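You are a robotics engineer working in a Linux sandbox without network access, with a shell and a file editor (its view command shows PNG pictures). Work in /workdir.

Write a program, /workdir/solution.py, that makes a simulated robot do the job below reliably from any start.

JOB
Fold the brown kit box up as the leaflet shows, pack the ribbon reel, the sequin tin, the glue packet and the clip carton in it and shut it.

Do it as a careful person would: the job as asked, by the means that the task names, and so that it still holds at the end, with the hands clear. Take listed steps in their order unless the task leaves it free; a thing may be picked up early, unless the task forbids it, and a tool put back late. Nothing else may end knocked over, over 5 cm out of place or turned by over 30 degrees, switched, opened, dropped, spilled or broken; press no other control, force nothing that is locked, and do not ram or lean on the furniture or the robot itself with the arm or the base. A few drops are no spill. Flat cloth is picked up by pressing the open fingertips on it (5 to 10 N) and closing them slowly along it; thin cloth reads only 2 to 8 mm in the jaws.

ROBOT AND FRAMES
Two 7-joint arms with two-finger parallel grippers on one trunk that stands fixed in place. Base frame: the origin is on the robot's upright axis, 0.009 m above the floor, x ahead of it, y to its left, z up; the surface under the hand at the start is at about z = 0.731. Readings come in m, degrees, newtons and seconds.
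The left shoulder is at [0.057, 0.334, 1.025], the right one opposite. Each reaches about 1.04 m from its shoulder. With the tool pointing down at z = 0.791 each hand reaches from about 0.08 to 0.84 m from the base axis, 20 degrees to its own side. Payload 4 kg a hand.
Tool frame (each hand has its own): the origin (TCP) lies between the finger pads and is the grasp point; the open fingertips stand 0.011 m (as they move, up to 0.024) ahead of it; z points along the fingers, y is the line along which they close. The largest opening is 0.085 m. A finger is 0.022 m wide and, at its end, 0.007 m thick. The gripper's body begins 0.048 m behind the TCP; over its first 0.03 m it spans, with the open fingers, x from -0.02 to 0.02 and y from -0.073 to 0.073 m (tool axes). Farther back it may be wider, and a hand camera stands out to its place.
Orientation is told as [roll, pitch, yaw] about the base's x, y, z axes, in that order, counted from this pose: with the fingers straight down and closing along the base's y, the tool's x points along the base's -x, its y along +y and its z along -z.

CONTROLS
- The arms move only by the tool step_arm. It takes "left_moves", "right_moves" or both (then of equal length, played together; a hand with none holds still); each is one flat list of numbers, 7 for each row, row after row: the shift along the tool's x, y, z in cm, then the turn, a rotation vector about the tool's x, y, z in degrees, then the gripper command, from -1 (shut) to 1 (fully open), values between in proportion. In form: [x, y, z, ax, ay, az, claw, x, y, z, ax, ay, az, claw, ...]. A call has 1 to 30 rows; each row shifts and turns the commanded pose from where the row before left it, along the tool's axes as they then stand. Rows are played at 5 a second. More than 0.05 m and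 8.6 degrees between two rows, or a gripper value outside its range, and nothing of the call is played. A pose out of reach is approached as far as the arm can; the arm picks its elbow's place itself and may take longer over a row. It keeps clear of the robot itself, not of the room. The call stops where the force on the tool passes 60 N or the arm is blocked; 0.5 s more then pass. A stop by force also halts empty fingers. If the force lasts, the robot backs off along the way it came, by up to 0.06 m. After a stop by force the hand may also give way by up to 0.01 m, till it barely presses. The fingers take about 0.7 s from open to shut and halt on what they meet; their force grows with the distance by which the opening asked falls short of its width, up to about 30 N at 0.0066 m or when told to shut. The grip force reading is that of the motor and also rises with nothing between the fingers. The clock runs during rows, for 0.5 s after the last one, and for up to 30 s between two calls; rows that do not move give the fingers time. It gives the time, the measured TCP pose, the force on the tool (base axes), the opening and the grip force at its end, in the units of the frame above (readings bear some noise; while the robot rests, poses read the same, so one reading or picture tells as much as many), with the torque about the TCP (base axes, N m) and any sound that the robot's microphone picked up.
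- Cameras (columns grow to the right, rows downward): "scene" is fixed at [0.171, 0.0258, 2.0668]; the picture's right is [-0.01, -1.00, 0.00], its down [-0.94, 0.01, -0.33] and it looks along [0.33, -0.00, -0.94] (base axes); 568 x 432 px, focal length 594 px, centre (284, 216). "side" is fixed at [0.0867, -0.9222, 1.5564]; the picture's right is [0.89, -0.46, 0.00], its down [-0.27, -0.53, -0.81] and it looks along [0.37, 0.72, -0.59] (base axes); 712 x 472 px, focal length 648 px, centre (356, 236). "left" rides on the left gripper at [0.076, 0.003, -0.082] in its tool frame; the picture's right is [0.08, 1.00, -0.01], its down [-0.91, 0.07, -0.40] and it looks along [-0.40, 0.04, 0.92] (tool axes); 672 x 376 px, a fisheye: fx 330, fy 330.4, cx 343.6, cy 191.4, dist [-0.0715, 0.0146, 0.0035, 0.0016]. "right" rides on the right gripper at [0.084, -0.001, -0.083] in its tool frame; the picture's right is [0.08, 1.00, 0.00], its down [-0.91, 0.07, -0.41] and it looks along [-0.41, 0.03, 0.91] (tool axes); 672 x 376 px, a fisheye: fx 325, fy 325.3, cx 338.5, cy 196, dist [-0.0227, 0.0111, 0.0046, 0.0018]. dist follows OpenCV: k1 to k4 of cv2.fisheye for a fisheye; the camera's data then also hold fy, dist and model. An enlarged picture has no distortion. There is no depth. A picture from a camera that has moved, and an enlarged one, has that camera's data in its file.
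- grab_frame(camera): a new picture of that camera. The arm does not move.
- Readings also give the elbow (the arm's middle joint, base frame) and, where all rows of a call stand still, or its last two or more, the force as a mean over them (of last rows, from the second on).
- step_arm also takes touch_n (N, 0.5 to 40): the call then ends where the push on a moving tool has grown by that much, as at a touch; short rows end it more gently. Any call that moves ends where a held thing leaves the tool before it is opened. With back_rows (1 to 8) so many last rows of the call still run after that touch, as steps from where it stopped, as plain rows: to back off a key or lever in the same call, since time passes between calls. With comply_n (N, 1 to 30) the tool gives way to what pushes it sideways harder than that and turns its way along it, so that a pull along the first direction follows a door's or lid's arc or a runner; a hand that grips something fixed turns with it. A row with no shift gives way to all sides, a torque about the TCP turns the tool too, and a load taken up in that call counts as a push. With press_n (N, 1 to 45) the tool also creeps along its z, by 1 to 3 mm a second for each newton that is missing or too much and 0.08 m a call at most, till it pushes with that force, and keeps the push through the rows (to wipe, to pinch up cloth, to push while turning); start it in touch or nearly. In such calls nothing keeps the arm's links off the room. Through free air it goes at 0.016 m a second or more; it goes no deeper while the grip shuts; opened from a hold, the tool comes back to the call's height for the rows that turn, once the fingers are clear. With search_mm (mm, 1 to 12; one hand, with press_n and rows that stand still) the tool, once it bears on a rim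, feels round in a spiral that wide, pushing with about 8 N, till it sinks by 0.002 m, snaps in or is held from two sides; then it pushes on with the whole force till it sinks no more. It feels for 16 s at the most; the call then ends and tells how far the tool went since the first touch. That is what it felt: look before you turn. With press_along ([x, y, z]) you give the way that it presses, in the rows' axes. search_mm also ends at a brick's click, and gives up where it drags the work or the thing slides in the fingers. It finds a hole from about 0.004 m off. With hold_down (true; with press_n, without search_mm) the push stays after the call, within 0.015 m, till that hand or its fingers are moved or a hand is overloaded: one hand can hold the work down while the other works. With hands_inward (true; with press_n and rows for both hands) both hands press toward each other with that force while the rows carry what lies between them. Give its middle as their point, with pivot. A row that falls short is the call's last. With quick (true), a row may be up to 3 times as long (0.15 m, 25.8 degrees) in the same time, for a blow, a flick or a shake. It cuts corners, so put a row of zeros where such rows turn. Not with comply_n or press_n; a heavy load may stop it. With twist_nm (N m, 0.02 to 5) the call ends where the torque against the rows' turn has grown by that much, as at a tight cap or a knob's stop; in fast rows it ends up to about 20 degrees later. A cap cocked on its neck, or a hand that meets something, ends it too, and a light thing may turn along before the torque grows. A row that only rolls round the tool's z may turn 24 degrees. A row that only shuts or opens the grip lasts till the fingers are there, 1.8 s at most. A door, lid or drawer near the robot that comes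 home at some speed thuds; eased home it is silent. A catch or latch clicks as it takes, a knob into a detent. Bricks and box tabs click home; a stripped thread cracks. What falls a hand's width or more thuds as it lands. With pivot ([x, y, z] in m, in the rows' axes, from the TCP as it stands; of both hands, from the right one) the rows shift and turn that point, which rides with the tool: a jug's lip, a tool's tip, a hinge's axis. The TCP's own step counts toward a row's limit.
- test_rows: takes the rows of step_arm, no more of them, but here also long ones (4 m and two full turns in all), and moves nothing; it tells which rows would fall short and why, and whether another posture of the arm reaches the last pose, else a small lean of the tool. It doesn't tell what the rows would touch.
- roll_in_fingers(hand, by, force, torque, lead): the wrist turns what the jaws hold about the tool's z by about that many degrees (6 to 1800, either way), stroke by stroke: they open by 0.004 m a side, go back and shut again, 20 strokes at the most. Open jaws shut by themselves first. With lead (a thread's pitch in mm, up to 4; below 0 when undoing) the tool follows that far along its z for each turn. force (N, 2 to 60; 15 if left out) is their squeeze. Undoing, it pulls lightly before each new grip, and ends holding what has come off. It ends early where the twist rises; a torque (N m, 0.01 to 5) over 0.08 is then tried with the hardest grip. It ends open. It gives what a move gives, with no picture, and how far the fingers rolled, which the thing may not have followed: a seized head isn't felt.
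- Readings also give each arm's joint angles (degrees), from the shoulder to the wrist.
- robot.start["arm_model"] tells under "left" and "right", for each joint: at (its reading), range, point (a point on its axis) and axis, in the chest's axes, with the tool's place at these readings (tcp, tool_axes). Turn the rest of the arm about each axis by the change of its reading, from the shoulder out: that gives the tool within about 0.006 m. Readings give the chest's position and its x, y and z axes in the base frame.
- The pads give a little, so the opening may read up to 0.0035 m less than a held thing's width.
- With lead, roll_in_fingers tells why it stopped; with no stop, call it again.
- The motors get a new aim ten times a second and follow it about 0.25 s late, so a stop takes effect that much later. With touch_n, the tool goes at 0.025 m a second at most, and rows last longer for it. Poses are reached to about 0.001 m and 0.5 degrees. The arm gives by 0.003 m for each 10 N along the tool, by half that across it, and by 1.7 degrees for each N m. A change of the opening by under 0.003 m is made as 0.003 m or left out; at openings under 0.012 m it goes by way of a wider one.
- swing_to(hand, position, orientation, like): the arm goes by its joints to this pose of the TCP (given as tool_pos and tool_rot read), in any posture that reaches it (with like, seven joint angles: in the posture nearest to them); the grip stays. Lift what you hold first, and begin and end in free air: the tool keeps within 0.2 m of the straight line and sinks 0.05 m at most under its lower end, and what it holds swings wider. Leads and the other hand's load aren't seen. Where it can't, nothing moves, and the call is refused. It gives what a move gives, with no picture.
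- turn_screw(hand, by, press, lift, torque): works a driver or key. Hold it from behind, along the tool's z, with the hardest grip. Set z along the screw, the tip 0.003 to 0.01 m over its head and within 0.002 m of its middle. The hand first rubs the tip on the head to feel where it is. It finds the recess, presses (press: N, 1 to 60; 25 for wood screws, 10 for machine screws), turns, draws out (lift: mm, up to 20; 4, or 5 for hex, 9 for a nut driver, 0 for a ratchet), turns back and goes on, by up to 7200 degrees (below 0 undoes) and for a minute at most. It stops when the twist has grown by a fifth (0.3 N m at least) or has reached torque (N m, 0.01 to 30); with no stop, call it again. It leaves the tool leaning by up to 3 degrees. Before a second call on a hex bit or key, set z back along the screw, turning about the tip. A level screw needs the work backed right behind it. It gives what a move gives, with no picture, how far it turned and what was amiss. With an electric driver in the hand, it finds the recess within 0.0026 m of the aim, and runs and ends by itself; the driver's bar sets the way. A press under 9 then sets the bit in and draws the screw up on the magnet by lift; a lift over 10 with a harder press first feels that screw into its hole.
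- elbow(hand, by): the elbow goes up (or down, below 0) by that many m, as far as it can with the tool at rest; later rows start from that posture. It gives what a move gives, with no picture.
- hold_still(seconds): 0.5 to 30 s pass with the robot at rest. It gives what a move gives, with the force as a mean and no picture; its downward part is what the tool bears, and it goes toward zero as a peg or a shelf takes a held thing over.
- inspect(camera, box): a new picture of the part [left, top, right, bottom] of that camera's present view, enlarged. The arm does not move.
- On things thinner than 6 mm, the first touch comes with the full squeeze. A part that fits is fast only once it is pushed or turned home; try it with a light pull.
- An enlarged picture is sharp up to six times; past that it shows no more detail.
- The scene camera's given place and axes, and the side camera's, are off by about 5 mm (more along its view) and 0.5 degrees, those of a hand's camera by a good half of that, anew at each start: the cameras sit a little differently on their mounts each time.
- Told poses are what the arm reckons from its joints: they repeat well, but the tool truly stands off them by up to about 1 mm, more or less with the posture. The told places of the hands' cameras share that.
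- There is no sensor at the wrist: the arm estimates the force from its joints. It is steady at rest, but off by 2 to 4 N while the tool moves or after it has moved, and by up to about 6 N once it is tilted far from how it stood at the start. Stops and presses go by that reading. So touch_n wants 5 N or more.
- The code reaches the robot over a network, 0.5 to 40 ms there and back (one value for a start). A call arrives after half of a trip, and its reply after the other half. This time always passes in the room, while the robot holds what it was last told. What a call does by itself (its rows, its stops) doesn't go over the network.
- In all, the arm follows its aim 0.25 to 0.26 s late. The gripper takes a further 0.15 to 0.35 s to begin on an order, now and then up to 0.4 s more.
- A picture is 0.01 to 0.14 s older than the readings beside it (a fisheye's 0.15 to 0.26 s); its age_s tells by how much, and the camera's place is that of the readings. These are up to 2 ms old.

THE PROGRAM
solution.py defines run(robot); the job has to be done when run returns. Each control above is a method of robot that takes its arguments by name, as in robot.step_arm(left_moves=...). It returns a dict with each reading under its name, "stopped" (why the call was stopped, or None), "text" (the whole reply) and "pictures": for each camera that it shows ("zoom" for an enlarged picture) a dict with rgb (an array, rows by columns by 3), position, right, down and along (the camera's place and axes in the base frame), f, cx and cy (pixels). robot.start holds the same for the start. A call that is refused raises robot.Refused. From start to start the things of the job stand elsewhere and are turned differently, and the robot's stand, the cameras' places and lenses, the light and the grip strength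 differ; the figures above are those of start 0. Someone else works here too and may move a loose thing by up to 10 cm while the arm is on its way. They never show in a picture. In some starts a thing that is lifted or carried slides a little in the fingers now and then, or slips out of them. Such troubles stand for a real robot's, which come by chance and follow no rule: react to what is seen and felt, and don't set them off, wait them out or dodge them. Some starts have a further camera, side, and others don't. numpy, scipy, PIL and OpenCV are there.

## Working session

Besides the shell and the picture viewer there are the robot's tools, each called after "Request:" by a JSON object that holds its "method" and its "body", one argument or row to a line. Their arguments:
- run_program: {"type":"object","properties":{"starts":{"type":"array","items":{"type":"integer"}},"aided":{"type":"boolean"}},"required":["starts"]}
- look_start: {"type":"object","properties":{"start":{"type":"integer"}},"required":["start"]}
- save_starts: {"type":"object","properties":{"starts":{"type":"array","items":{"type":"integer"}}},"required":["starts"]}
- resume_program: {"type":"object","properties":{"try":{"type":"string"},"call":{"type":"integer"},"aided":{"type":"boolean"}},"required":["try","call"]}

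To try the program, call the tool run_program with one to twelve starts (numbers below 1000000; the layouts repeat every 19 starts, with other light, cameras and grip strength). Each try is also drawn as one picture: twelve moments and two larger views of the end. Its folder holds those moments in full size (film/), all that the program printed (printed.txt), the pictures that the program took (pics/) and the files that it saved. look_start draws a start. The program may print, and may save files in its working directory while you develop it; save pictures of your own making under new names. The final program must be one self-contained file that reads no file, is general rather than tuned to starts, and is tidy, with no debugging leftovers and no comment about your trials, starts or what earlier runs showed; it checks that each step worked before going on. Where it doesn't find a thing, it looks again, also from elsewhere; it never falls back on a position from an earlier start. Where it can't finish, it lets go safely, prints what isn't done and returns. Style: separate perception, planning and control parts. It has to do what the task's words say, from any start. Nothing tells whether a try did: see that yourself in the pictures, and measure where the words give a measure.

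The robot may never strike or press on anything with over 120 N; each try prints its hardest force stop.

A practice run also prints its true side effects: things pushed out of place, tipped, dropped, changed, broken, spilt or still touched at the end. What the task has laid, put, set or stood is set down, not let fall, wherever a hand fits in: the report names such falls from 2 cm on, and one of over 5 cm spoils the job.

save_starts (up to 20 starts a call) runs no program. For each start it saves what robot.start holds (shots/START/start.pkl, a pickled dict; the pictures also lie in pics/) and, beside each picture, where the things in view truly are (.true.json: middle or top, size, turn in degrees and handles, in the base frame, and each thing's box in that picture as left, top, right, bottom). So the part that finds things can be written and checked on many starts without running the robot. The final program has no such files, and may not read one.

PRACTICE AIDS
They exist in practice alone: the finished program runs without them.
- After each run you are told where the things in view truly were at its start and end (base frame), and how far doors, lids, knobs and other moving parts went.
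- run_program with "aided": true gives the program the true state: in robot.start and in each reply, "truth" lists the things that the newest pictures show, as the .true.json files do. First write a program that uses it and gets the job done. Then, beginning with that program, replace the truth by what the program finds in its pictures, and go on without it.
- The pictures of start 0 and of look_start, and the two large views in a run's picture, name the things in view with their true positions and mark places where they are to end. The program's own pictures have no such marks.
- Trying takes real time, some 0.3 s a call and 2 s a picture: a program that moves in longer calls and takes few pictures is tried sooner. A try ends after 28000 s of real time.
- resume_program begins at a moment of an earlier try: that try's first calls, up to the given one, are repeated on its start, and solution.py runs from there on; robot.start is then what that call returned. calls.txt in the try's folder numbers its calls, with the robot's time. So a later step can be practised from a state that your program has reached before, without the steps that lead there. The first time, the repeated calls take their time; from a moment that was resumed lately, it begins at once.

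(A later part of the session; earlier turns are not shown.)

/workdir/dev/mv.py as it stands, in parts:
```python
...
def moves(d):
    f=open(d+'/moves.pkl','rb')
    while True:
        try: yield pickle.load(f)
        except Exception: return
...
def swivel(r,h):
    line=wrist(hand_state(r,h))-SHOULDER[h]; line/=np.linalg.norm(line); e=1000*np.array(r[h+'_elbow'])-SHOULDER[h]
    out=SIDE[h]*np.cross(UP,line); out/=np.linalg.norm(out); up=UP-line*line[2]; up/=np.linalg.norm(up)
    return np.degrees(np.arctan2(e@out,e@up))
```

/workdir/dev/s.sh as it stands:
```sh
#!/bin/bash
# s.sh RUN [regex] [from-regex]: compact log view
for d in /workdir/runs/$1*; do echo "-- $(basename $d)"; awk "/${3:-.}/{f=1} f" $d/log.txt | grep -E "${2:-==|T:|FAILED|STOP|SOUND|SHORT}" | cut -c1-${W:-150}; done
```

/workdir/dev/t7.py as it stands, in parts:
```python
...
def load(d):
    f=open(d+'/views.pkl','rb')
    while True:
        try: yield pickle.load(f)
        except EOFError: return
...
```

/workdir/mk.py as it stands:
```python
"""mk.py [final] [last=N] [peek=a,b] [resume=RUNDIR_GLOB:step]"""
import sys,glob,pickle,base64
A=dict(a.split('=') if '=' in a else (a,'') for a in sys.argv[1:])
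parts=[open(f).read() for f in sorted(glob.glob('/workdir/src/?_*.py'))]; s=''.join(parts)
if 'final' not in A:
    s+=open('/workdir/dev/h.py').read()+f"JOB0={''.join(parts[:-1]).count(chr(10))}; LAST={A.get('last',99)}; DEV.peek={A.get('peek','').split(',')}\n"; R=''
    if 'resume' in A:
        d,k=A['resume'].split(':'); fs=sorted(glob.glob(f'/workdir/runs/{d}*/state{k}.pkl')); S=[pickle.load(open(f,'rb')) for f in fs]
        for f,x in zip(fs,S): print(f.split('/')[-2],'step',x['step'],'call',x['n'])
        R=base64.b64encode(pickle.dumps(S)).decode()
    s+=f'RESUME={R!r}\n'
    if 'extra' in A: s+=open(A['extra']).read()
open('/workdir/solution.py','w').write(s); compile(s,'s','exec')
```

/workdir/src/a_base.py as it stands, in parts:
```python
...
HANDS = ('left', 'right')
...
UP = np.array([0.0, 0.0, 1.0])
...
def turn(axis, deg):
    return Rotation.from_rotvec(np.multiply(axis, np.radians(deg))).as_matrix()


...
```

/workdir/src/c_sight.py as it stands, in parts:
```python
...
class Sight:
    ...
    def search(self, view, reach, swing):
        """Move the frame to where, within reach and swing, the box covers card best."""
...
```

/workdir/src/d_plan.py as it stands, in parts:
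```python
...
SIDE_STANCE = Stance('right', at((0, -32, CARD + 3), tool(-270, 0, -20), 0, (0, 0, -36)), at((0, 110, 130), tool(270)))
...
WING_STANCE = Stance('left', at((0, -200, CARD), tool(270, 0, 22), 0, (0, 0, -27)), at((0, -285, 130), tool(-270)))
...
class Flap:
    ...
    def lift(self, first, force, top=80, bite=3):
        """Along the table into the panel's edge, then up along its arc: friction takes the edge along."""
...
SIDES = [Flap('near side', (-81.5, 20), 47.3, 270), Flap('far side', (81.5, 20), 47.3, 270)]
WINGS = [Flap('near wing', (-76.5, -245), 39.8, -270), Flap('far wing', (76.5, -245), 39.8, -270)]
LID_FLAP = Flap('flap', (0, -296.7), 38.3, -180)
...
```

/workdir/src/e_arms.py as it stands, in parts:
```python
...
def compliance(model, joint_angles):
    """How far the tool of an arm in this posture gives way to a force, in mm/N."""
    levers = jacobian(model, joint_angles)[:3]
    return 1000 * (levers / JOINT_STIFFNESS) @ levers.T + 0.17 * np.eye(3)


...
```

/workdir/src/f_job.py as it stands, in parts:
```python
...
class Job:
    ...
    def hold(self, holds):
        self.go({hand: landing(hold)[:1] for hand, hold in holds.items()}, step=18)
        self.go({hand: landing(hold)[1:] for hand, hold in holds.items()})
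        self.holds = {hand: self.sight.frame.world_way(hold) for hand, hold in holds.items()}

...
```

```bash
cd /workdir && cp -r src old/src_072; tail -64 runs/072_start203/calls.txt | cut -c1-200 | head -40; echo; tail -32 runs/072_start204/calls.txt | cut -c1-200; cat dev/peek.py
```

```text
185 309.6 s step_arm
186 310.3 s step_arm
187 311.1 s step_arm
188 311.8 s step_arm
189 312.5 s step_arm
190 313.2 s step_arm
191 314.0 s step_arm
192 318.7 s step_arm
193 321.7 s step_arm
194 326.0 s step_arm
195 326.0 s grab_frame
196 330.9 s step_arm
197 331.9 s hold_still
198 332.0 s grab_frame
199 332.0 s grab_frame
200 333.0 s step_arm
201 335.3 s step_arm
202 339.1 s swing_to
203 340.1 s hold_still
204 340.1 s grab_frame
205 341.9 s step_arm
206 343.0 s step_arm
207 344.5 s step_arm
208 345.2 s step_arm
209 346.0 s step_arm
210 346.7 s step_arm
211 347.4 s step_arm
212 348.1 s step_arm
213 348.9 s step_arm
214 349.6 s step_arm
215 350.3 s step_arm
216 351.0 s step_arm
217 351.8 s step_arm
218 352.5 s step_arm
219 353.2 s step_arm
220 356.9 s step_arm
221 359.9 s step_arm
222 363.5 s step_arm
223 363.5 s grab_frame
224 367.6 s step_arm

189 342.9 s step_arm
190 345.0 s step_arm
191 347.0 s step_arm
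192 348.9 s step_arm
193 353.4 s step_arm
194 357.1 s step_arm
195 361.4 s step_arm
196 361.5 s grab_frame
197 366.2 s step_arm
198 367.2 s hold_still
199 367.3 s grab_frame
200 367.3 s grab_frame
201 368.9 s step_arm
202 370.8 s step_arm
203 371.9 s step_arm
204 373.1 s step_arm
205 374.6 s step_arm
206 376.3 s step_arm
207 377.4 s hold_still
208 377.4 s grab_frame
209 377.4 s grab_frame
210 378.5 s step_arm
211 381.0 s step_arm
212 382.0 s hold_still
213 382.1 s grab_frame
214 383.8 s step_arm
215 385.0 s step_arm
216 387.1 s step_arm
217 388.5 s step_arm
218 390.4 s step_arm
219 394.9 s step_arm
220 399.2 s step_arm
def run(robot):
    print(robot.start['text'][:1300])
    for c in ('scene','side','left','right'):
        try: robot.grab_frame(camera=c)
        except robot.Refused: pass
```

View /workdir/runs/072_start204/film.png

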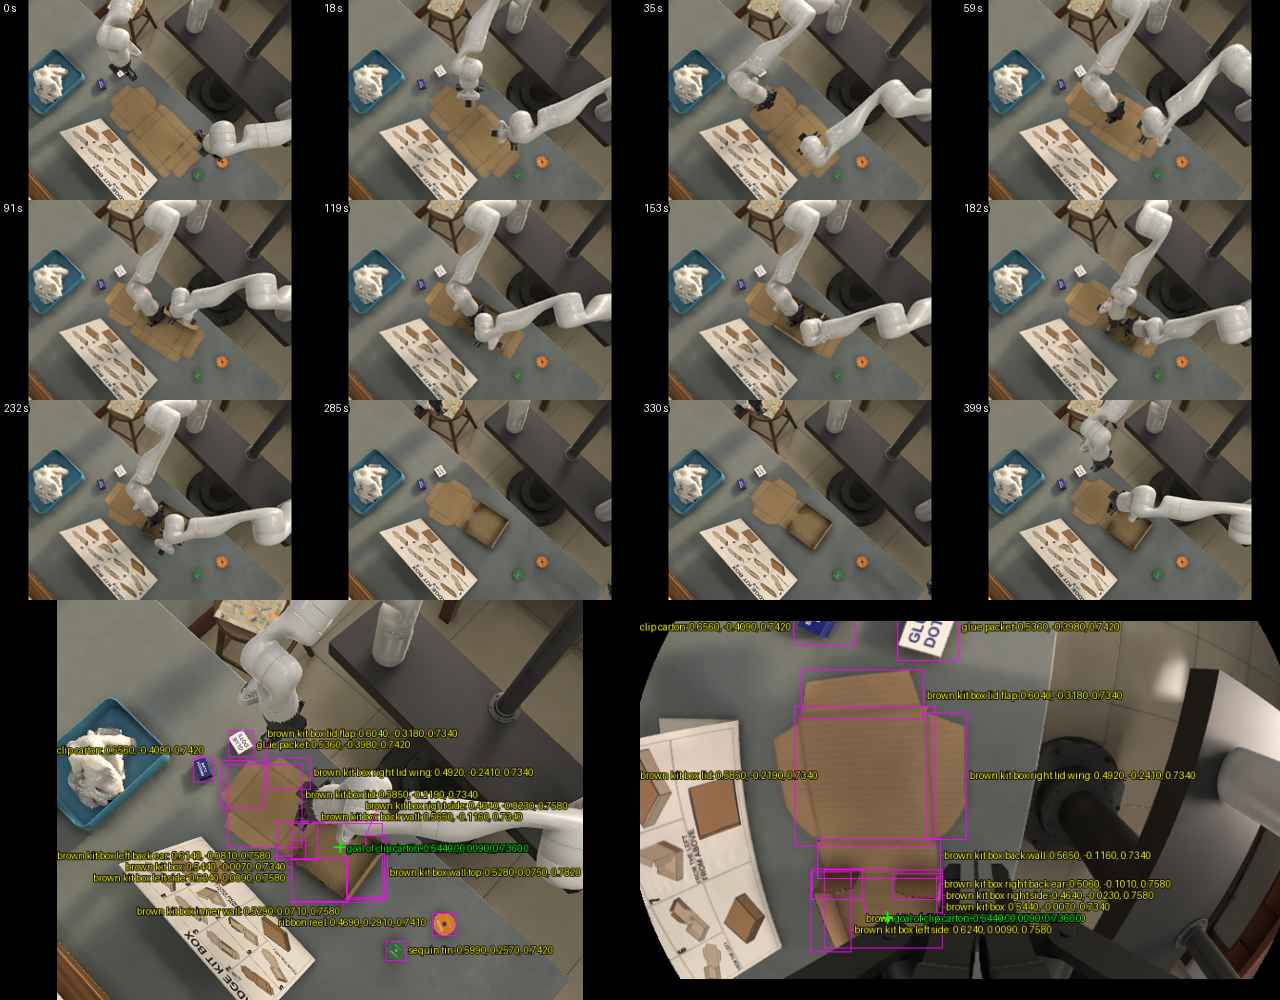

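```bash
cd /workdir && python3 mk.py last=4
```

```text
(no output)
```

Request:
{"method": "run_program", "body": {
  "starts": [203,204],
  "aided": true
}}

```text
start 203: the program ran to its end; ended at 394 s after 243 calls; force stops 0; side effects: none; picture: runs/073_start203/film.png
truly, at the start (base frame, m): brown kit box middle [0.373, -0.049, 0.748], turned 175.0 degrees; ribbon reel middle [0.38, 0.196, 0.756], turned -91.0 degrees; brown kit box inside top [0.372, -0.05, 0.749], turned 175.0 degrees; sequin tin middle [0.483, 0.193, 0.756], turned -134.0 degrees; glue packet middle [0.317, -0.467, 0.756], turned -84.0 degrees; clip carton middle [0.434, -0.462, 0.755], turned -71.0 degrees; brown kit box left front ear middle [0.487, 0.055, 0.748], turned to -0.0 degrees (shut 90.0, open 0.0); brown kit box lid flap middle [0.347, -0.365, 0.748], turned to 0.0 degrees (shut 90.0, open 0.0); brown kit box left side middle [0.478, -0.057, 0.748], turned to 0.0 degrees (shut 90.0, open 0.0); box leaflet middle [0.685, -0.172, 0.879], turned -107.0 degrees; brown kit box left lid wing middle [0.45, -0.275, 0.748], turned to 0.0 degrees (shut 90.0, open 0.0); brown kit box front wall middle [0.382, 0.062, 0.748], turned to -0.0 degrees (shut 90.0, open 0.0); brown kit box wall top middle [0.384, 0.089, 0.748], turned to -0.0 degrees (shut 90.0, open 0.0); brown kit box inner wall middle [0.386, 0.116, 0.748], turned to 0.0 degrees (shut 90.0, open 0.0); brown kit box lid middle [0.355, -0.264, 0.748], turned to 0.0 degrees (shut 90.0, open 0.0); brown kit box left back ear middle [0.469, -0.167, 0.748], turned to 0.0 degrees (shut 90.0, open 0.0)
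truly, at the end (base frame, m): brown kit box middle [0.463, 0.056, 0.748], turned 164.0 degrees; ribbon reel middle [0.38, 0.196, 0.756], turned -91.0 degrees; brown kit box inside top [0.463, 0.055, 0.749], turned 164.0 degrees; sequin tin middle [0.483, 0.193, 0.756], turned -134.0 degrees; glue packet middle [0.317, -0.467, 0.756], turned -84.0 degrees; clip carton middle [0.434, -0.462, 0.755], turned -71.0 degrees; brown kit box right back ear middle [0.388, -0.011, 0.772], turned to 85.3 degrees (shut 90.0, open 0.0); brown kit box left back ear middle [0.493, -0.041, 0.772], turned to 84.5 degrees (shut 90.0, open 0.0); brown kit box back wall middle [0.434, -0.05, 0.748], turned to -0.0 degrees (shut 90.0, open 0.0); brown kit box right lid wing middle [0.312, -0.129, 0.748], turned to 0.1 degrees (shut 90.0, open 0.0); brown kit box right side middle [0.385, 0.078, 0.772], turned to 89.6 degrees (shut 90.0, open 0.0); brown kit box left side middle [0.542, 0.034, 0.772], turned to 89.6 degrees (shut 90.0, open 0.0); brown kit box lid middle [0.405, -0.152, 0.748], turned to 0.0 degrees (shut 90.0, open 0.0); brown kit box wall top middle [0.486, 0.137, 0.796], turned to 91.2 degrees (shut 90.0, open 0.0); brown kit box lid flap middle [0.378, -0.249, 0.748], turned to 0.0 degrees (shut 90.0, open 0.0); brown kit box left lid wing middle [0.496, -0.181, 0.748], turned to 0.1 degrees (shut 90.0, open 0.0)
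truly, parts that move: brown kit box left front ear turns from 90 (shut) to 0 (open) degrees: -0 at the start, -8.2 to 155.8 on the way, 89.6 at the end; brown kit box lid flap turns from 90 (shut) to 0 (open) degrees: 0 at the start, 0 to 0 on the way, 0 at the end; brown kit box left side turns from 90 (shut) to 0 (open) degrees: 0 at the start, 0 to 138.5 on the way, 89.6 at the end; brown kit box left lid wing turns from 90 (shut) to 0 (open) degrees: 0 at the start, 0 to 0.1 on the way, 0.1 at the end; brown kit box front wall turns from 90 (shut) to 0 (open) degrees: -0 at the start, -0.1 to 91.8 on the way, 89.4 at the end; brown kit box wall top turns from 90 (shut) to 0 (open) degrees: -0 at the start, -0 to 92.2 on the way, 91.2 at the end; brown kit box inner wall turns from 90 (shut) to 0 (open) degrees: 0 at the start, 0 to 118.2 on the way, 87.9 at the end; brown kit box lid turns from 90 (shut) to 0 (open) degrees: 0 at the start, 0 to 0 on the way, 0 at the end
Could not fold the wings and the flap: a path could not be followed.
Could not fold the wings and the flap: a pose was out of reach.
Could not fold the wings and the flap: a path could not be followed.
Not done: fold the wings and the flap.

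start 204: the program ran to its end; ended at 386 s after 215 calls; force stops 0; side effects: none; picture: runs/073_start204/film.png
truly, at the start (base frame, m): brown kit box middle [0.609, 0.018, 0.734], turned -178.0 degrees; ribbon reel middle [0.469, 0.291, 0.741], turned -111.0 degrees; brown kit box inside top [0.609, 0.016, 0.736], turned -178.0 degrees; sequin tin middle [0.599, 0.257, 0.742], turned -81.0 degrees; glue packet middle [0.536, -0.398, 0.742], turned -99.0 degrees; clip carton middle [0.656, -0.409, 0.742], turned -111.0 degrees; brown kit box right front ear middle [0.5, 0.127, 0.734], turned to -0.0 degrees (shut 90.0, open 0.0); brown kit box lid flap middle [0.618, -0.299, 0.734], turned to 0.0 degrees (shut 90.0, open 0.0); brown kit box inner wall middle [0.604, 0.183, 0.734], turned to 0.0 degrees (shut 90.0, open 0.0); brown kit box wall top middle [0.604, 0.156, 0.734], turned to -0.0 degrees (shut 90.0, open 0.0); brown kit box front wall middle [0.605, 0.128, 0.734], turned to -0.0 degrees (shut 90.0, open 0.0); brown kit box right lid wing middle [0.52, -0.205, 0.734], turned to 0.0 degrees (shut 90.0, open 0.0); brown kit box lid middle [0.615, -0.198, 0.734], turned to 0.0 degrees (shut 90.0, open 0.0); brown kit box right side middle [0.503, 0.014, 0.734], turned to 0.0 degrees (shut 90.0, open 0.0); brown kit box left lid wing middle [0.711, -0.199, 0.734], turned to 0.0 degrees (shut 90.0, open 0.0); brown kit box left front ear middle [0.711, 0.133, 0.734], turned to -0.0 degrees (shut 90.0, open 0.0)
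truly, at the end (base frame, m): brown kit box middle [0.53, -0.008, 0.734], turned -165.0 degrees; ribbon reel middle [0.469, 0.291, 0.741], turned -111.0 degrees; brown kit box inside top [0.531, -0.009, 0.736], turned -165.0 degrees; sequin tin middle [0.599, 0.257, 0.742], turned -81.0 degrees; glue packet middle [0.536, -0.398, 0.742], turned -99.0 degrees; clip carton middle [0.656, -0.409, 0.742], turned -111.0 degrees; brown kit box right back ear middle [0.499, -0.105, 0.758], turned to 84.8 degrees (shut 90.0, open 0.0); brown kit box left back ear middle [0.605, -0.077, 0.758], turned to 84.8 degrees (shut 90.0, open 0.0); brown kit box back wall middle [0.558, -0.115, 0.734], turned to -0.0 degrees (shut 90.0, open 0.0); brown kit box right lid wing middle [0.493, -0.244, 0.734], turned to 0.0 degrees (shut 90.0, open 0.0); brown kit box right side middle [0.451, -0.028, 0.758], turned to 89.6 degrees (shut 90.0, open 0.0); brown kit box left side middle [0.609, 0.013, 0.758], turned to 89.6 degrees (shut 90.0, open 0.0); brown kit box lid middle [0.585, -0.217, 0.734], turned to 0.0 degrees (shut 90.0, open 0.0); brown kit box wall top middle [0.509, 0.073, 0.782], turned to 91.8 degrees (shut 90.0, open 0.0); brown kit box lid flap middle [0.61, -0.315, 0.734], turned to 0.0 degrees (shut 90.0, open 0.0); brown kit box inner wall middle [0.51, 0.069, 0.758], turned to 87.4 degrees (shut 90.0, open 0.0)
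truly, parts that move: brown kit box right front ear turns from 90 (shut) to 0 (open) degrees: -0 at the start, -10.2 to 154.3 on the way, 89.6 at the end; brown kit box lid flap turns from 90 (shut) to 0 (open) degrees: 0 at the start, 0 to 0 on the way, 0 at the end; brown kit box inner wall turns from 90 (shut) to 0 (open) degrees: 0 at the start, 0 to 120.9 on the way, 87.4 at the end; brown kit box wall top turns from 90 (shut) to 0 (open) degrees: -0 at the start, -0 to 92.9 on the way, 91.8 at the end; brown kit box front wall turns from 90 (shut) to 0 (open) degrees: -0 at the start, -0.1 to 92.1 on the way, 89.4 at the end; brown kit box right lid wing turns from 90 (shut) to 0 (open) degrees: 0 at the start, 0 to 0.1 on the way, 0 at the end; brown kit box lid turns from 90 (shut) to 0 (open) degrees: 0 at the start, 0 to 0 on the way, 0 at the end; brown kit box right side turns from 90 (shut) to 0 (open) degrees: 0 at the start, 0 to 139.4 on the way, 89.6 at the end
Could not fold the wings and the flap: stopped in row 4 (left hand): the arm was blocked; the commanded pose is now the measured one.
Could not fold the wings and the flap: stopped in row 4 (left hand): the arm was blocked; the commanded pose is now the measured one.
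Could not fold the wings and the flap: stopped in row 4 (left hand): the arm was blocked; the commanded pose is now the measured one.
Not done: fold the wings and the flap.
```

```bash
cd /workdir && for s in 203 204; do W=230 dev/s.sh 073_start$s "." "== 4" | grep -v "scene" | head -32; done; cat dev/mv.py
```

```text
-- 073_start203
== 4 fold the wings and the flap call 152 t=274
#153 overview:68 |l -212,545,270 |r 159,-425,271
  #154 fit 0.99 401.8,-66.5,-20.6 
#155 slide_box:143 |l 1,28,119 |r -2,-210,120
  #158 fit 0.91 402.0,-66.7,-20.8 err -0.1,-0.8,0.1
#160 hold:39 |l 0.1,28.9,13.2 |r -1.7,-210.2,14.9
#161 hold:40 |l 0.5,28.9,4.3 f=-1,-3,-12 |r -1.8,-210.1,5.4 f=2,-2,-10
#162 slide_box:153 |l 11.0,168.9,4.5 f=0,6,-15 |r 33.6,-69.0,5.4 f=1,4,-8
#163 let_go:45 |l -1,28,79 |r -1,-210,80
#164 slide_box:143 |l -1,28,119 |r -1,-210,120
#166 look:79 left T: box -4.0,-15.6,-1.5
  #167 fit 0.91 456.2,43.9,-16.6 err 0.1,-0.2,-0.1
#168 slide_box:151 |l -1,28,119 |r -1,-210,120
#169 hold:39 |l -0.9,27.9,14.3 |r -1.3,-210.0,15.2
#170 hold:40 |l -1.3,27.8,4.4 f=0,-1,-12 |r -1.7,-210.2,5.1 f=-1,-0,-10
#171 slide_box:153 |l 2.4,45.0,4.3 f=-0,6,-9 |r 7.0,-193.8,5.0 f=2,4,-9
#172 let_go:45 |l -1,28,80 |r -2,-210,80
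#173 slide_box:143 |l -1,27,120 |r -1,-209,120
#175 look:79 left T: box -0.2,-0.6,-0.4
  #176 fit 0.91 463.5,57.1,-15.6 err -0.1,-0.5,-0.2
#177 take:52 |r -1,-285,130
#178 take:53 |l -1,-202,108
  #180 fit 1.00 463.4,56.0,-15.5 err 0.0,-1.6,-0.0
#181 hold:39 |l 0.2,-202.0,10.9
#182 hold:40 |l 0.1,-202.1,6.1 f=2,-4,-35
#183 lift:159 |r -125,-246,83 SHORT right: row 4 (row 4: joint 1, 7 at its end (1 is at the shoulder); short by 0.007 m and 0.0 degrees)
#184 lift:160 |r -124,-247,81 SHORT right: row 1 (row 1: joint 1, 7 at its end (1 is at the shoulder); short by 0.022 m and 0.0 degrees)
#185 lift:160 |r -124,-248,79 SHORT right: row 1 (row 1: joint 1, 7 at its end (1 is at the shoulder); short by 0.021 m and 0.0 degrees)
#186 lift:160 |r -124,-248,76 SHORT right: row 1 (row 1: joint 1, 7 at its end (1 is at the shoulder); short by 0.02 m and 0.0 degrees)
#187 lift:160 |r -124,-249,75 SHORT right: row 1 (row 1: joint 1, 7 at its end (1 is at the shoulder); short by 0.019 m and 0.0 degrees)
#188 lift:160 SHORT right: row 1 (row 1: joint 1, 7 at its end (1 is at the shoulder); short by 0.019 m and 1.0 degrees)
-- 073_start204
== 4 fold the wings and the flap call 152 t=276
#153 overview:68 |l -3,567,271 |r -276,-438,270
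  #154 fit 1.00 550.5,-24.4,15.2 
#155 slide_box:143 |l 4,31,121 |r -1,-210,120
  #158 fit 0.93 551.3,-25.3,15.0 err 0.2,-1.4,0.2
#160 hold:39 |l 3.5,30.8,15.4 |r -1.1,-210.5,14.5
#161 hold:40 |l 2.8,31.7,4.9 f=-1,-1,-11 |r -1.7,-210.4,4.9 f=1,-1,-14
#162 slide_box:153 |l -12.5,56.2,4.7 f=-4,4,-12 |r -29.0,-184.9,4.5 f=-5,6,-15
#163 let_go:45 |l 3,31,81 |r -1,-210,80
#164 slide_box:143 |l 3,30,121 |r -1,-210,121
#166 look:79 left T: box 2.2,-1.6,1.1
  #167 fit 0.89 530.8,-7.8,12.8 err 0.3,-1.4,-0.2
#168 take:52 |r -1,-285,130
#169 take:53 |l 5,-199,111
  #172 fit 1.00 530.4,-9.8,13.0 err -0.0,-3.0,0.1
#173 hold:39 |l -0.6,-201.5,12.3
#174 hold:40 |l 0.3,-202.1,6.8 f=2,-2,-32
#175 lift:159 |r -129,-244,80
#176 lift:160 |r -129.1,-244.7,3.9
#177 lift:163 |l 1.0,-202.2,7.4 |r -121.2,-245.7,0.4 f=3,-0,-4 STOP in row 4 (left hand): the arm was blocked; the commanded p
FAILED Trouble('stopped in row 4 (left hand): the arm was blocked; the commanded pose is now the measured one') 
#178 withdraw:543 |l -7,-110,213
#179 withdraw:543 |r -115,-245,215
== 4 fold the wings and the flap call 180 t=321
#181 overview:68 |l -6,545,268 |r -243,-468,270
  #182 fit 1.00 530.2,-7.4,13.7  W-=28(+28)
  #182 fit 1.00 530.2,-7.4,13.7  W-=26(+26)
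  #182 fit 1.00 530.2,-7.5,13.8  W-=1
#183 slide_box:143 |l 1,31,118 |r -1,-210,121
  #186 fit 0.92 531.1,-8.2,13.5 err 0.3,-1.2,-0.1 W-=-2(-2)
#187 take:52 |r -1,-286,131
import pickle,numpy as np
np.set_printoptions(precision=1,suppress=True,linewidth=200)
def moves(d):
    f=open(d+'/moves.pkl','rb')
    while True:
        try: yield pickle.load(f)
        except Exception: return
exec(''.join(open('/workdir/src/'+f).read() for f in('a_base.py','b_box.py')))
def swivel(r,h):
    line=wrist(hand_state(r,h))-SHOULDER[h]; line/=np.linalg.norm(line); e=1000*np.array(r[h+'_elbow'])-SHOULDER[h]
    out=SIDE[h]*np.cross(UP,line); out/=np.linalg.norm(out); up=UP-line*line[2]; up/=np.linalg.norm(up)
    return np.degrees(np.arctan2(e@out,e@up))
```

```bash
cd /workdir && cat > dev/t8.py <<'E'
exec(open('dev/mv.py').read())
import sys,glob
for d,lo,hi in (('runs/073_start203',150,186),('runs/073_start204',165,178)):
    print(d)
    for n,aim,r in moves(d):
        if lo<=n<=hi: print(n,np.array(r['left_joint angles']).round().astype(int),round(swivel(r,'left')),'|',np.array(r['right_joint angles']).round().astype(int),round(swivel(r,'right')),'| L err',(aim['left'][0]-r['left_tool_pos'])*1000)
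s=pickle.load(open('shots/0/start.pkl','rb')); print(s['arm_model']['left']['range'],s['arm_model']['right']['range'])
# extremes over all runs
for d in sorted(glob.glob('runs/05[456]*')+glob.glob('runs/064*')):
    J={h:np.array([r[h+'_joint angles'] for n,a,r in moves(d) if n>25]) for h in HANDS}
    E={h:max(np.linalg.norm(a[h][0]-r[h+'_tool_pos'])*1000 for n,a,r in moves(d)) for h in HANDS}
    print(d[5:],*[f"{h[0]} j1 {J[h][:,0].min():.0f}..{J[h][:,0].max():.0f} j7 {J[h][:,6].min():.0f}..{J[h][:,6].max():.0f} err {E[h]:.0f}" for h in HANDS])
E
python3 dev/t8.py
```

```text
runs/073_start203
153 [-60  16 -39  94  10  75  18] 13 | [ 94 -34  92  96  34  84  -5] 44 | L err [ 2.1  1.4 -1.1]
155 [  33   38  -10   85   -6   60 -108] 8 | [ 132  -20  127  128    4   44 -120] 17 | L err [0.2 1.8 0.2]
159 [  33   38  -10   85   -6   60 -108] 8 | [ 132  -20  126  128    4   44 -119] 17 | L err [0.1 1.1 0.1]
160 [  32   47  -11   90   -5   46 -106] 9 | [ 149  -36  145  135   18   22 -128] 20 | L err [0.3 1.  0.2]
161 [  33   48  -10   91   -5   44 -106] 9 | [ 151  -37  147  135   19   20 -129] 19 | L err [-1.9  3.3 -8.5]
162 [ 16  46 -11  96  -5  43 -95] 9 | [ 170  -44  145  115   20   32 -141] 23 | L err [ 0.5  6.4 -9.3]
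163 [ 17  39 -10  92  -6  54 -97] 7 | [ 164  -36  137  113   14   43 -138] 23 | L err [1.3 1.7 0.1]
164 [ 17  35 -10  90  -6  59 -98] 7 | [ 161  -32  134  110   11   49 -137] 23 | L err [1.5 2.1 0.3]
168 [ 19  36 -10  90  -6  59 -98] 7 | [ 158  -30  133  113   10   48 -136] 22 | L err [1.3 1.8 0.3]
169 [ 19  45 -10  95  -5  45 -97] 8 | [ 166  -42  143  119   20   30 -141] 23 | L err [ 1.6  1.7 -0.9]
170 [ 19  46 -10  95  -5  43 -97] 8 | [ 167  -43  144  119   21   28 -142] 23 | L err [ 0.1  3.  -7.4]
171 [ 17  46 -10  95  -6  43 -95] 8 | [ 169  -44  144  115   21   32 -141] 24 | L err [ 0.9  6.3 -7.4]
172 [ 17  39 -10  92  -5  54 -98] 8 | [ 164  -36  138  113   14   42 -138] 23 | L err [ 1.8  2.1 -0.8]
173 [ 17  35 -10  90  -6  60 -98] 7 | [ 161  -32  134  110   11   49 -136] 23 | L err [ 2.1  2.3 -1.2]
177 [ 17  35 -10  90  -6  60 -98] 7 | [ 160  -21  135  119   20   48 -143] 15 | L err [ 2.   2.2 -0.8]
178 [  33   40  -16   87  -13   44 -110] 12 | [ 160  -21  135  119   20   48 -143] 15 | L err [1.2 2.1 0.4]
181 [  33   50  -16   91  -14   32 -106] 13 | [ 160  -21  135  119   20   48 -143] 15 | L err [ 0.4  2.  -0.1]
182 [  32   50  -18   92  -12   28 -106] 15 | [ 160  -21  135  119   20   48 -143] 15 | L err [ -3.6   6.8 -21.6]
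183 [  32   50  -18   92  -12   28 -106] 15 | [ 176  -23  129  133   31   36 -176] 19 | L err [ -3.8   6.8 -21.5]
184 [  32   50  -18   92  -12   28 -106] 15 | [ 176  -23  130  133   31   35 -176] 18 | L err [ -3.8   6.8 -21.5]
185 [  32   50  -18   92  -12   28 -106] 15 | [ 175  -24  129  134   31   35 -175] 19 | L err [ -3.8   6.8 -21.5]
186 [  32   50  -18   92  -12   28 -106] 15 | [ 176  -24  130  134   32   35 -176] 19 | L err [ -3.8   6.8 -21.5]
runs/073_start204
168 [  24   41   -5   81  -10   57 -125] 4 | [ -1  39  -9  81   6  60 -87] 7 | L err [-2.4 -1.3 -1.5]
169 [  38   55   -4   56  -12   52 -137] 6 | [ -1  39  -9  81   6  60 -87] 7 | L err [-4.4 -1.9 -1.1]
173 [  25   68  -39   59   31   44 -159] 37 | [ -1  39  -9  81   6  60 -87] 7 | L err [ 0.4  1.6 -0.6]
174 [  25   68  -37   62   31   39 -160] 36 | [ -1  39  -9  81   6  60 -87] 7 | L err [ -7.    7.9 -29.6]
175 [  25   68  -37   62   31   39 -160] 36 | [  0  30 -10 112   8  39 -92] 6 | L err [ -7.3   8.1 -29.6]
176 [  25   68  -37   62   31   39 -160] 36 | [  3  39  -7 115   9  26 -93] 5 | L err [ -7.3   8.1 -29.6]
177 [  26   67  -35   63   31   37 -161] 33 | [  2  41  -7 111  10  30 -94] 6 | L err [0. 0. 0.]
178 [  14   44  -44   72   23   52 -157] 33 | [  2  41  -7 111  10  30 -94] 6 | L err [-0.4  0.2  1.3]
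[[-175.0, 175.0], [-126.0, 126.0], [-175.0, 175.0], [2.0, 145.0], [-175.0, 175.0], [-117.0, 117.0], [-175.0, 175.0]] [[-175.0, 175.0], [-126.0, 126.0], [-175.0, 175.0], [2.0, 145.0], [-175.0, 175.0], [-117.0, 117.0], [-175.0, 175.0]]
054_start1 l j1 -81..28 j7 -145..-1 err 26 r j1 -45..88 j7 -145..74 err 24
054_start2 l j1 -83..39 j7 -139..3 err 26 r j1 -45..80 j7 -154..91 err 26
054_start7 l j1 -81..33 j7 -152..2 err 26 r j1 -54..76 j7 -134..84 err 28
054_start9 l j1 -81..37 j7 -160..-9 err 29 r j1 -47..62 j7 -119..88 err 27
055_start57 l j1 -80..31 j7 -160..-5 err 37 r j1 -44..54 j7 -98..105 err 29
055_start60 l j1 -80..40 j7 -160..-4 err 28 r j1 -61..59 j7 -128..108 err 27
055_start61 l j1 -78..30 j7 -142..2 err 24 r j1 -20..91 j7 -120..90 err 28
055_start63 l j1 -81..25 j7 -148..15 err 28 r j1 -70..68 j7 -140..26 err 30
055_start65 l j1 -80..35 j7 -151..-3 err 32 r j1 -48..64 j7 -126..59 err 26
055_start67 l j1 -80..60 j7 -168..34 err 30 r j1 -62..53 j7 -96..120 err 24
055_start68 l j1 -80..32 j7 -145..-0 err 29 r j1 -40..72 j7 -130..79 err 28
055_start69 l j1 -80..45 j7 -163..33 err 34 r j1 -71..41 j7 -109..91 err 26
056_start79 l j1 -79..42 j7 -161..7 err 27 r j1 -57..58 j7 -138..113 err 27
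056_start82 l j1 -80..34 j7 -147..5 err 27 r j1 -51..73 j7 -140..57 err 29
056_start87 l j1 -80..22 j7 -145..0 err 32 r j1 -46..75 j7 -130..77 err 29
056_start90 l j1 -78..58 j7 -164..7 err 35 r j1 -54..38 j7 -94..72 err 27
056_start91 l j1 -79..46 j7 -152..3 err 29 r j1 -65..67 j7 -143..111 err 23
056_start92 l j1 -80..38 j7 -160..-3 err 33 r j1 -44..55 j7 -103..82 err 30
056_start93 l j1 -69..62 j7 -157..23 err 28 r j1 -32..88 j7 -127..128 err 18
056_start94 l j1 -77..38 j7 -138..33 err 27 r j1 -48..89 j7 -161..84 err 25
064_start197 l j1 -46..25 j7 -150..-12 err 16 r j1 42..75 j7 -130..-94 err 30
064_start2 l j1 -40..38 j7 -128..3 err 17 r j1 44..85 j7 -148..-96 err 29
064_start57 l j1 -35..31 j7 -161..-31 err 23 r j1 24..56 j7 -99..-70 err 32
064_start79 l j1 -42..43 j7 -160..-28 err 18 r j1 24..59 j7 -109..-77 err 30
```

```bash
cd /workdir; cat > dev/t9.py <<'E'
import glob
exec(open('dev/mv.py').read()); exec(''.join(open(f).read() for f in sorted(glob.glob('src/?_*.py'))))
M=pickle.load(open('shots/0/start.pkl','rb'))['arm_model']
for n,aim,r in moves('runs/073_start203'):
    if n<34: print(n,np.array(r['right_joint angles']).round().astype(int),round(swivel(r,'right')),np.array(r['right_tool_pos'])*1000)
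# largest commanded offsets during lifts
import re
for d in sorted(glob.glob('runs/056*')+glob.glob('runs/064*')+glob.glob('runs/073*')):
    L=open(d+'/log.txt').read(); R={n:r for n,a,r in moves(d)}; o=[]
    yaw=0
    lines=L.split('\n'); step=0
    for l in lines:
        m=re.search(r'fit \S+ \S+,\S+,(\S+)',l)
        if m: yaw=float(m[1])
        if l.startswith('== ') and l[3].isdigit(): step=int(l[3])
        m=re.match(r'#(\d+) lift:\d+ \|(\w) (-?[\d.]+),(-?[\d.]+),([\d.]+)$',l)
        if m and float(m[5])<8 and step in(1,4) and int(m[1]) in R:
            r=R[int(m[1])]; st=SIDE_STANCE if step==1 else WING_STANCE; u=float(m[3]); flap=(SIDES if step==1 else WINGS)[u>0] if abs(u)>50 else LID_FLAP
            C=compliance(M[st.holder],r[st.holder+'_joint angles']); A=turn(UP,yaw)
            e=[[np.linalg.norm(C@A@(st.hold.push-w.push*[.85,.85,0])) for w in p] for p in flap.lift(14,14)]
            o.append(f"{flap.name[:1]+flap.name[-4:]} {max(e[0]):.0f}/{max(e[1]):.0f}")
            if '204' in d and step==4: print(np.array(e[0]))
    print(d[5:],*o)
E
python3 dev/t9.py; grep -h "blocked" runs/*/log.txt | cut -c1-170 | head -20
```

```text
2 [-3 13 33 96 -8 73 38] -9 [ 399.8 -519.4 1031.8]
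4 [ 10  11  -3 109   1  60 146] 2 [ 400.6 -252.   971.3]
8 [ 26  16  16 116  -6  49  38] -5 [ 400.2 -252.   911.1]
12 [ 50  16  46 114 -13  56 -88] -13 [ 401.  -251.9  941.6]
16 [ 49  16  46 114 -13  56 -87] -13 [ 400.8 -252.1  941.6]
17 [ 49  16  46 114 -13  56 -87] -13 [ 400.9 -252.   941.6]
18 [ 49  16  46 114 -13  56 -87] -13 [ 400.9 -252.   941.7]
19 [ 49  16  46 114 -13  56 -87] -13 [ 400.8 -252.   941.7]
20 [ 49  16  46 114 -13  56 -87] -13 [ 400.9 -252.   941.6]
22 [ 33  22  42 120 -29  58 -69] -16 [ 359.3 -263.7  889.4]
26 [ 33  22  42 120 -29  57 -69] -15 [ 359.  -263.1  888.9]
27 [ 24  36  32 126 -45  42 -53] -18 [ 358.5 -263.2  783.3]
28 [ 23  37  30 126 -46  40 -51] -17 [ 358.9 -263.9  774. ]
29 [ 20  34  29 137 -59  34 -53] -15 [ 324.  -268.1  774.1]
30 [ 30  22  40 133 -39  45 -74] -15 [ 324.5 -266.1  848.8]
31 [ 35  16  44 129 -30  51 -84] -12 [ 324.7 -265.7  888.7]
056_start79 nside 32/31 fside 26/24 fside 26/24 nwing 26/26 fwing 19/17 fflap 19/19
056_start82 nside 34/33 fside 29/28 nwing 25/25 fwing 18/17 fflap 18/17
056_start87 nside 33/32 fside 28/28 nwing 28/28 fwing 22/20 fflap 22/20
056_start90 nside 32/31 fside 26/24 nwing 34/33 fwing 27/26 fflap 27/25
056_start91 nside 27/26 fside 21/20 nwing 28/27 fwing 21/19 fflap 21/20
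056_start92 nside 35/34 fside 29/27 nwing 29/29 fwing 23/21 fflap 23/21
056_start93 nside 20/20 fside 18/18 nwing 27/26 fwing 20/18 fflap 20/19
056_start94 nside 29/29 fside 24/24 nwing 24/24 fwing 17/15 fflap 17/16
064_start197 nside 33/32 fside 27/26
064_start2 nside 31/30 fside 27/27
064_start57 nside 34/34 fside 28/27
064_start79 nside 32/31 fside 26/24
073_start203 nside 20/19 fside 18/18
[27.7 29.  31.3 34.4]
[27.9 29.1 31.4 34.5]
[28.2 29.4 31.7 34.8]
073_start204 nside 31/31 fside 25/23 nwing 34/34 nwing 35/34 nwing 35/34
#25 crease |l 44.3,8.7,6.3 e=-73.5,-2.3,-73.8 f=-0.7,-0.4,-1.8 |r 134.5,-37.4,21.1 e=157.4,-22.9,-60.4 f=0.7,0.5,-0.3 stopped in row 7 (right hand): the arm was blocked (
#103 fold_ear:176 |l -40.8,117.1,16.0 |r 6.5,-41.0,5.5 f=2,-0,-5 STOP in row 15 (left hand): the arm was blocked (hand on someth
FAILED Trouble('stopped in row 15 (left hand): the arm was blocked (hand on something outside); the commanded pose is now the measured one') 
#177 lift:163 |l 1.0,-202.2,7.4 |r -121.2,-245.7,0.4 f=3,-0,-4 STOP in row 4 (left hand): the arm was blocked; the commanded p
FAILED Trouble('stopped in row 4 (left hand): the arm was blocked; the commanded pose is now the measured one') 
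#195 lift:163 |l 1.5,-201.8,7.5 |r -121.5,-245.2,0.4 f=1,0,-4 STOP in row 4 (left hand): the arm was blocked; the commanded p
FAILED Trouble('stopped in row 4 (left hand): the arm was blocked; the commanded pose is now the measured one') 
#213 lift:163 |l 0.3,-200.9,7.5 |r -121.0,-246.5,0.4 STOP in row 4 (left hand): the arm was blocked; the commanded p
FAILED Trouble('stopped in row 4 (left hand): the arm was blocked; the commanded pose is now the measured one') 
```

```bash
cd /workdir && cat > dev/t10.py <<'E'
import glob,re
exec(open('dev/mv.py').read())
for d in sorted(glob.glob('runs/05[456]*')+glob.glob('runs/073*')):
    L=open(d+'/log.txt').read().split('\n'); who={}
    for l in L:
        m=re.match(r'#(\d+) (\w+):',l)
        if m: who[int(m[1])]=m[2]
    best={}
    for n,a,r in moves(d):
        for h in HANDS:
            e=np.linalg.norm(a[h][0]-r[h+'_tool_pos'])*1000; k=who.get(n,'?')
            if k in('roll_home','fold_front') and e>best.get(k,(0,))[0]: best[k]=(round(e),round(r[h+'_wrist_force'][2]))
    print(d[5:],best,[re.match(r'#\d+ (\w+)',l)[1]+':'+l.split('SOUND')[1] for l in L if 'click' in l and 'SOUND' in l])
print([(n,round(r['right_joint angles'][1])) for n,a,r in moves('runs/073_start203')][20:75:2])
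E
python3 dev/t10.py; grep -n "^#\(3[0-9]\|4[0-5]\|10[0-9]\|11[0-9]\) " runs/073_start203/log.txt | grep "|r" | cut -c1-110
```

```text
054_start1 {'fold_front': (15, 35)} ['fold_front: click, click']
054_start2 {'fold_front': (17, 32)} ['roll_home: click, click T: B=80 C=98 L=-1 tilt 8']
054_start7 {'fold_front': (18, 31)} ['fold_front: click, click']
054_start9 {'fold_front': (19, 36)} ['fold_front: click, click']
055_start57 {'fold_front': (24, 36)} ['fold_front: click, click']
055_start60 {'fold_front': (19, 34)} ['fold_front: click, click']
055_start61 {'fold_front': (16, 31)} ['fold_front: click, click']
055_start63 {'fold_front': (20, 31)} ['fold_front: click, click']
055_start65 {'fold_front': (21, 35)} ['fold_front: click, click']
055_start67 {'fold_front': (17, 32)} ['fold_front: click, click']
055_start68 {'fold_front': (22, 35)} ['fold_front: click, click']
055_start69 {'fold_front': (22, 33)} ['fold_front: click, click']
056_start79 {'roll_home': (17, 34), 'fold_front': (19, 38)} ['fold_front: click, click']
056_start82 {'roll_home': (17, 33), 'fold_front': (19, 34)} ['fold_front: click, click']
056_start87 {'roll_home': (20, 33), 'fold_front': (23, 35)} ['fold_front: click, click']
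056_start90 {'roll_home': (23, 35), 'fold_front': (25, 40)} ['fold_front: click, click']
056_start91 {'roll_home': (17, 31), 'fold_front': (18, 34)} ['fold_front: click, click']
056_start92 {'roll_home': (21, 34), 'fold_front': (23, 36)} ['fold_front: click, click']
056_start93 {'roll_home': (15, 31), 'fold_front': (17, 31)} ['fold_front: click, click']
056_start94 {'roll_home': (16, 35), 'fold_front': (19, 34)} ['fold_front: click, click']
073_start203 {'roll_home': (17, 31), 'fold_front': (20, 34)} ['fold_front: click, click']
073_start204 {'roll_home': (24, 36), 'fold_front': (26, 40)} ['fold_front: click, click']
[(39, 22), (44, 15), (49, 34), (51, 36), (53, 35), (55, 36), (58, 36), (62, 36), (64, 36), (66, 35), (69, 35), (74, 35), (76, 35), (79, 35), (83, 35), (86, 35), (90, 25), (92, 18), (96, 18), (98, 45), (101, 40), (105, 22), (107, 46), (110, 18), (115, 18), (119, 35), (121, 37), (123, 37)]
24:#30 let_go:45 |l 0,29,79 |r -0,-210,80
25:#31 slide_box:143 |l -1,29,120 |r -0,-210,120
28:#35 slide_box:151 |l 0,29,119 |r -1,-210,119
29:#36 hold:39 |l -0.5,29.3,14.6 |r -0.8,-210.6,15.0
30:#37 hold:40 |l -0.8,29.1,4.5 f=-0,1,-14 |r -0.4,-210.5,5.0 f=0,-2,-9
31:#38 slide_box:153 |l 15.8,28.4,4.6 f=6,-1,-11 |r -11.3,-211.3,5.3 f=-5,-0,-11
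32:#39 let_go:45 |l -1,30,79 |r -0,-210,80
33:#40 slide_box:143 |l 0,30,120 |r -0,-210,120
37:#45 take:53 |r -1,-32,109
92:#101 fold_ear:203 |r 53.9,-114.4,10.1
93:#102 check:167 |r -1,-169,130
97:#105 fold_ear:196 |r -124,-122,79
98:#106 fold_ear:197 |r -124.1,-122.0,6.8
99:#107 fold_ear:199 |r -53.6,-51.6,8.5 f=-4,6,1
100:#109 fold_ear:203 |r -54.7,-115.2,11.0
101:#110 check:167 |r -1,-170,131
108:#116 take:53 |r -0,-32,110
110:#119 hold:39 |r 0.3,-32.0,15.7
```

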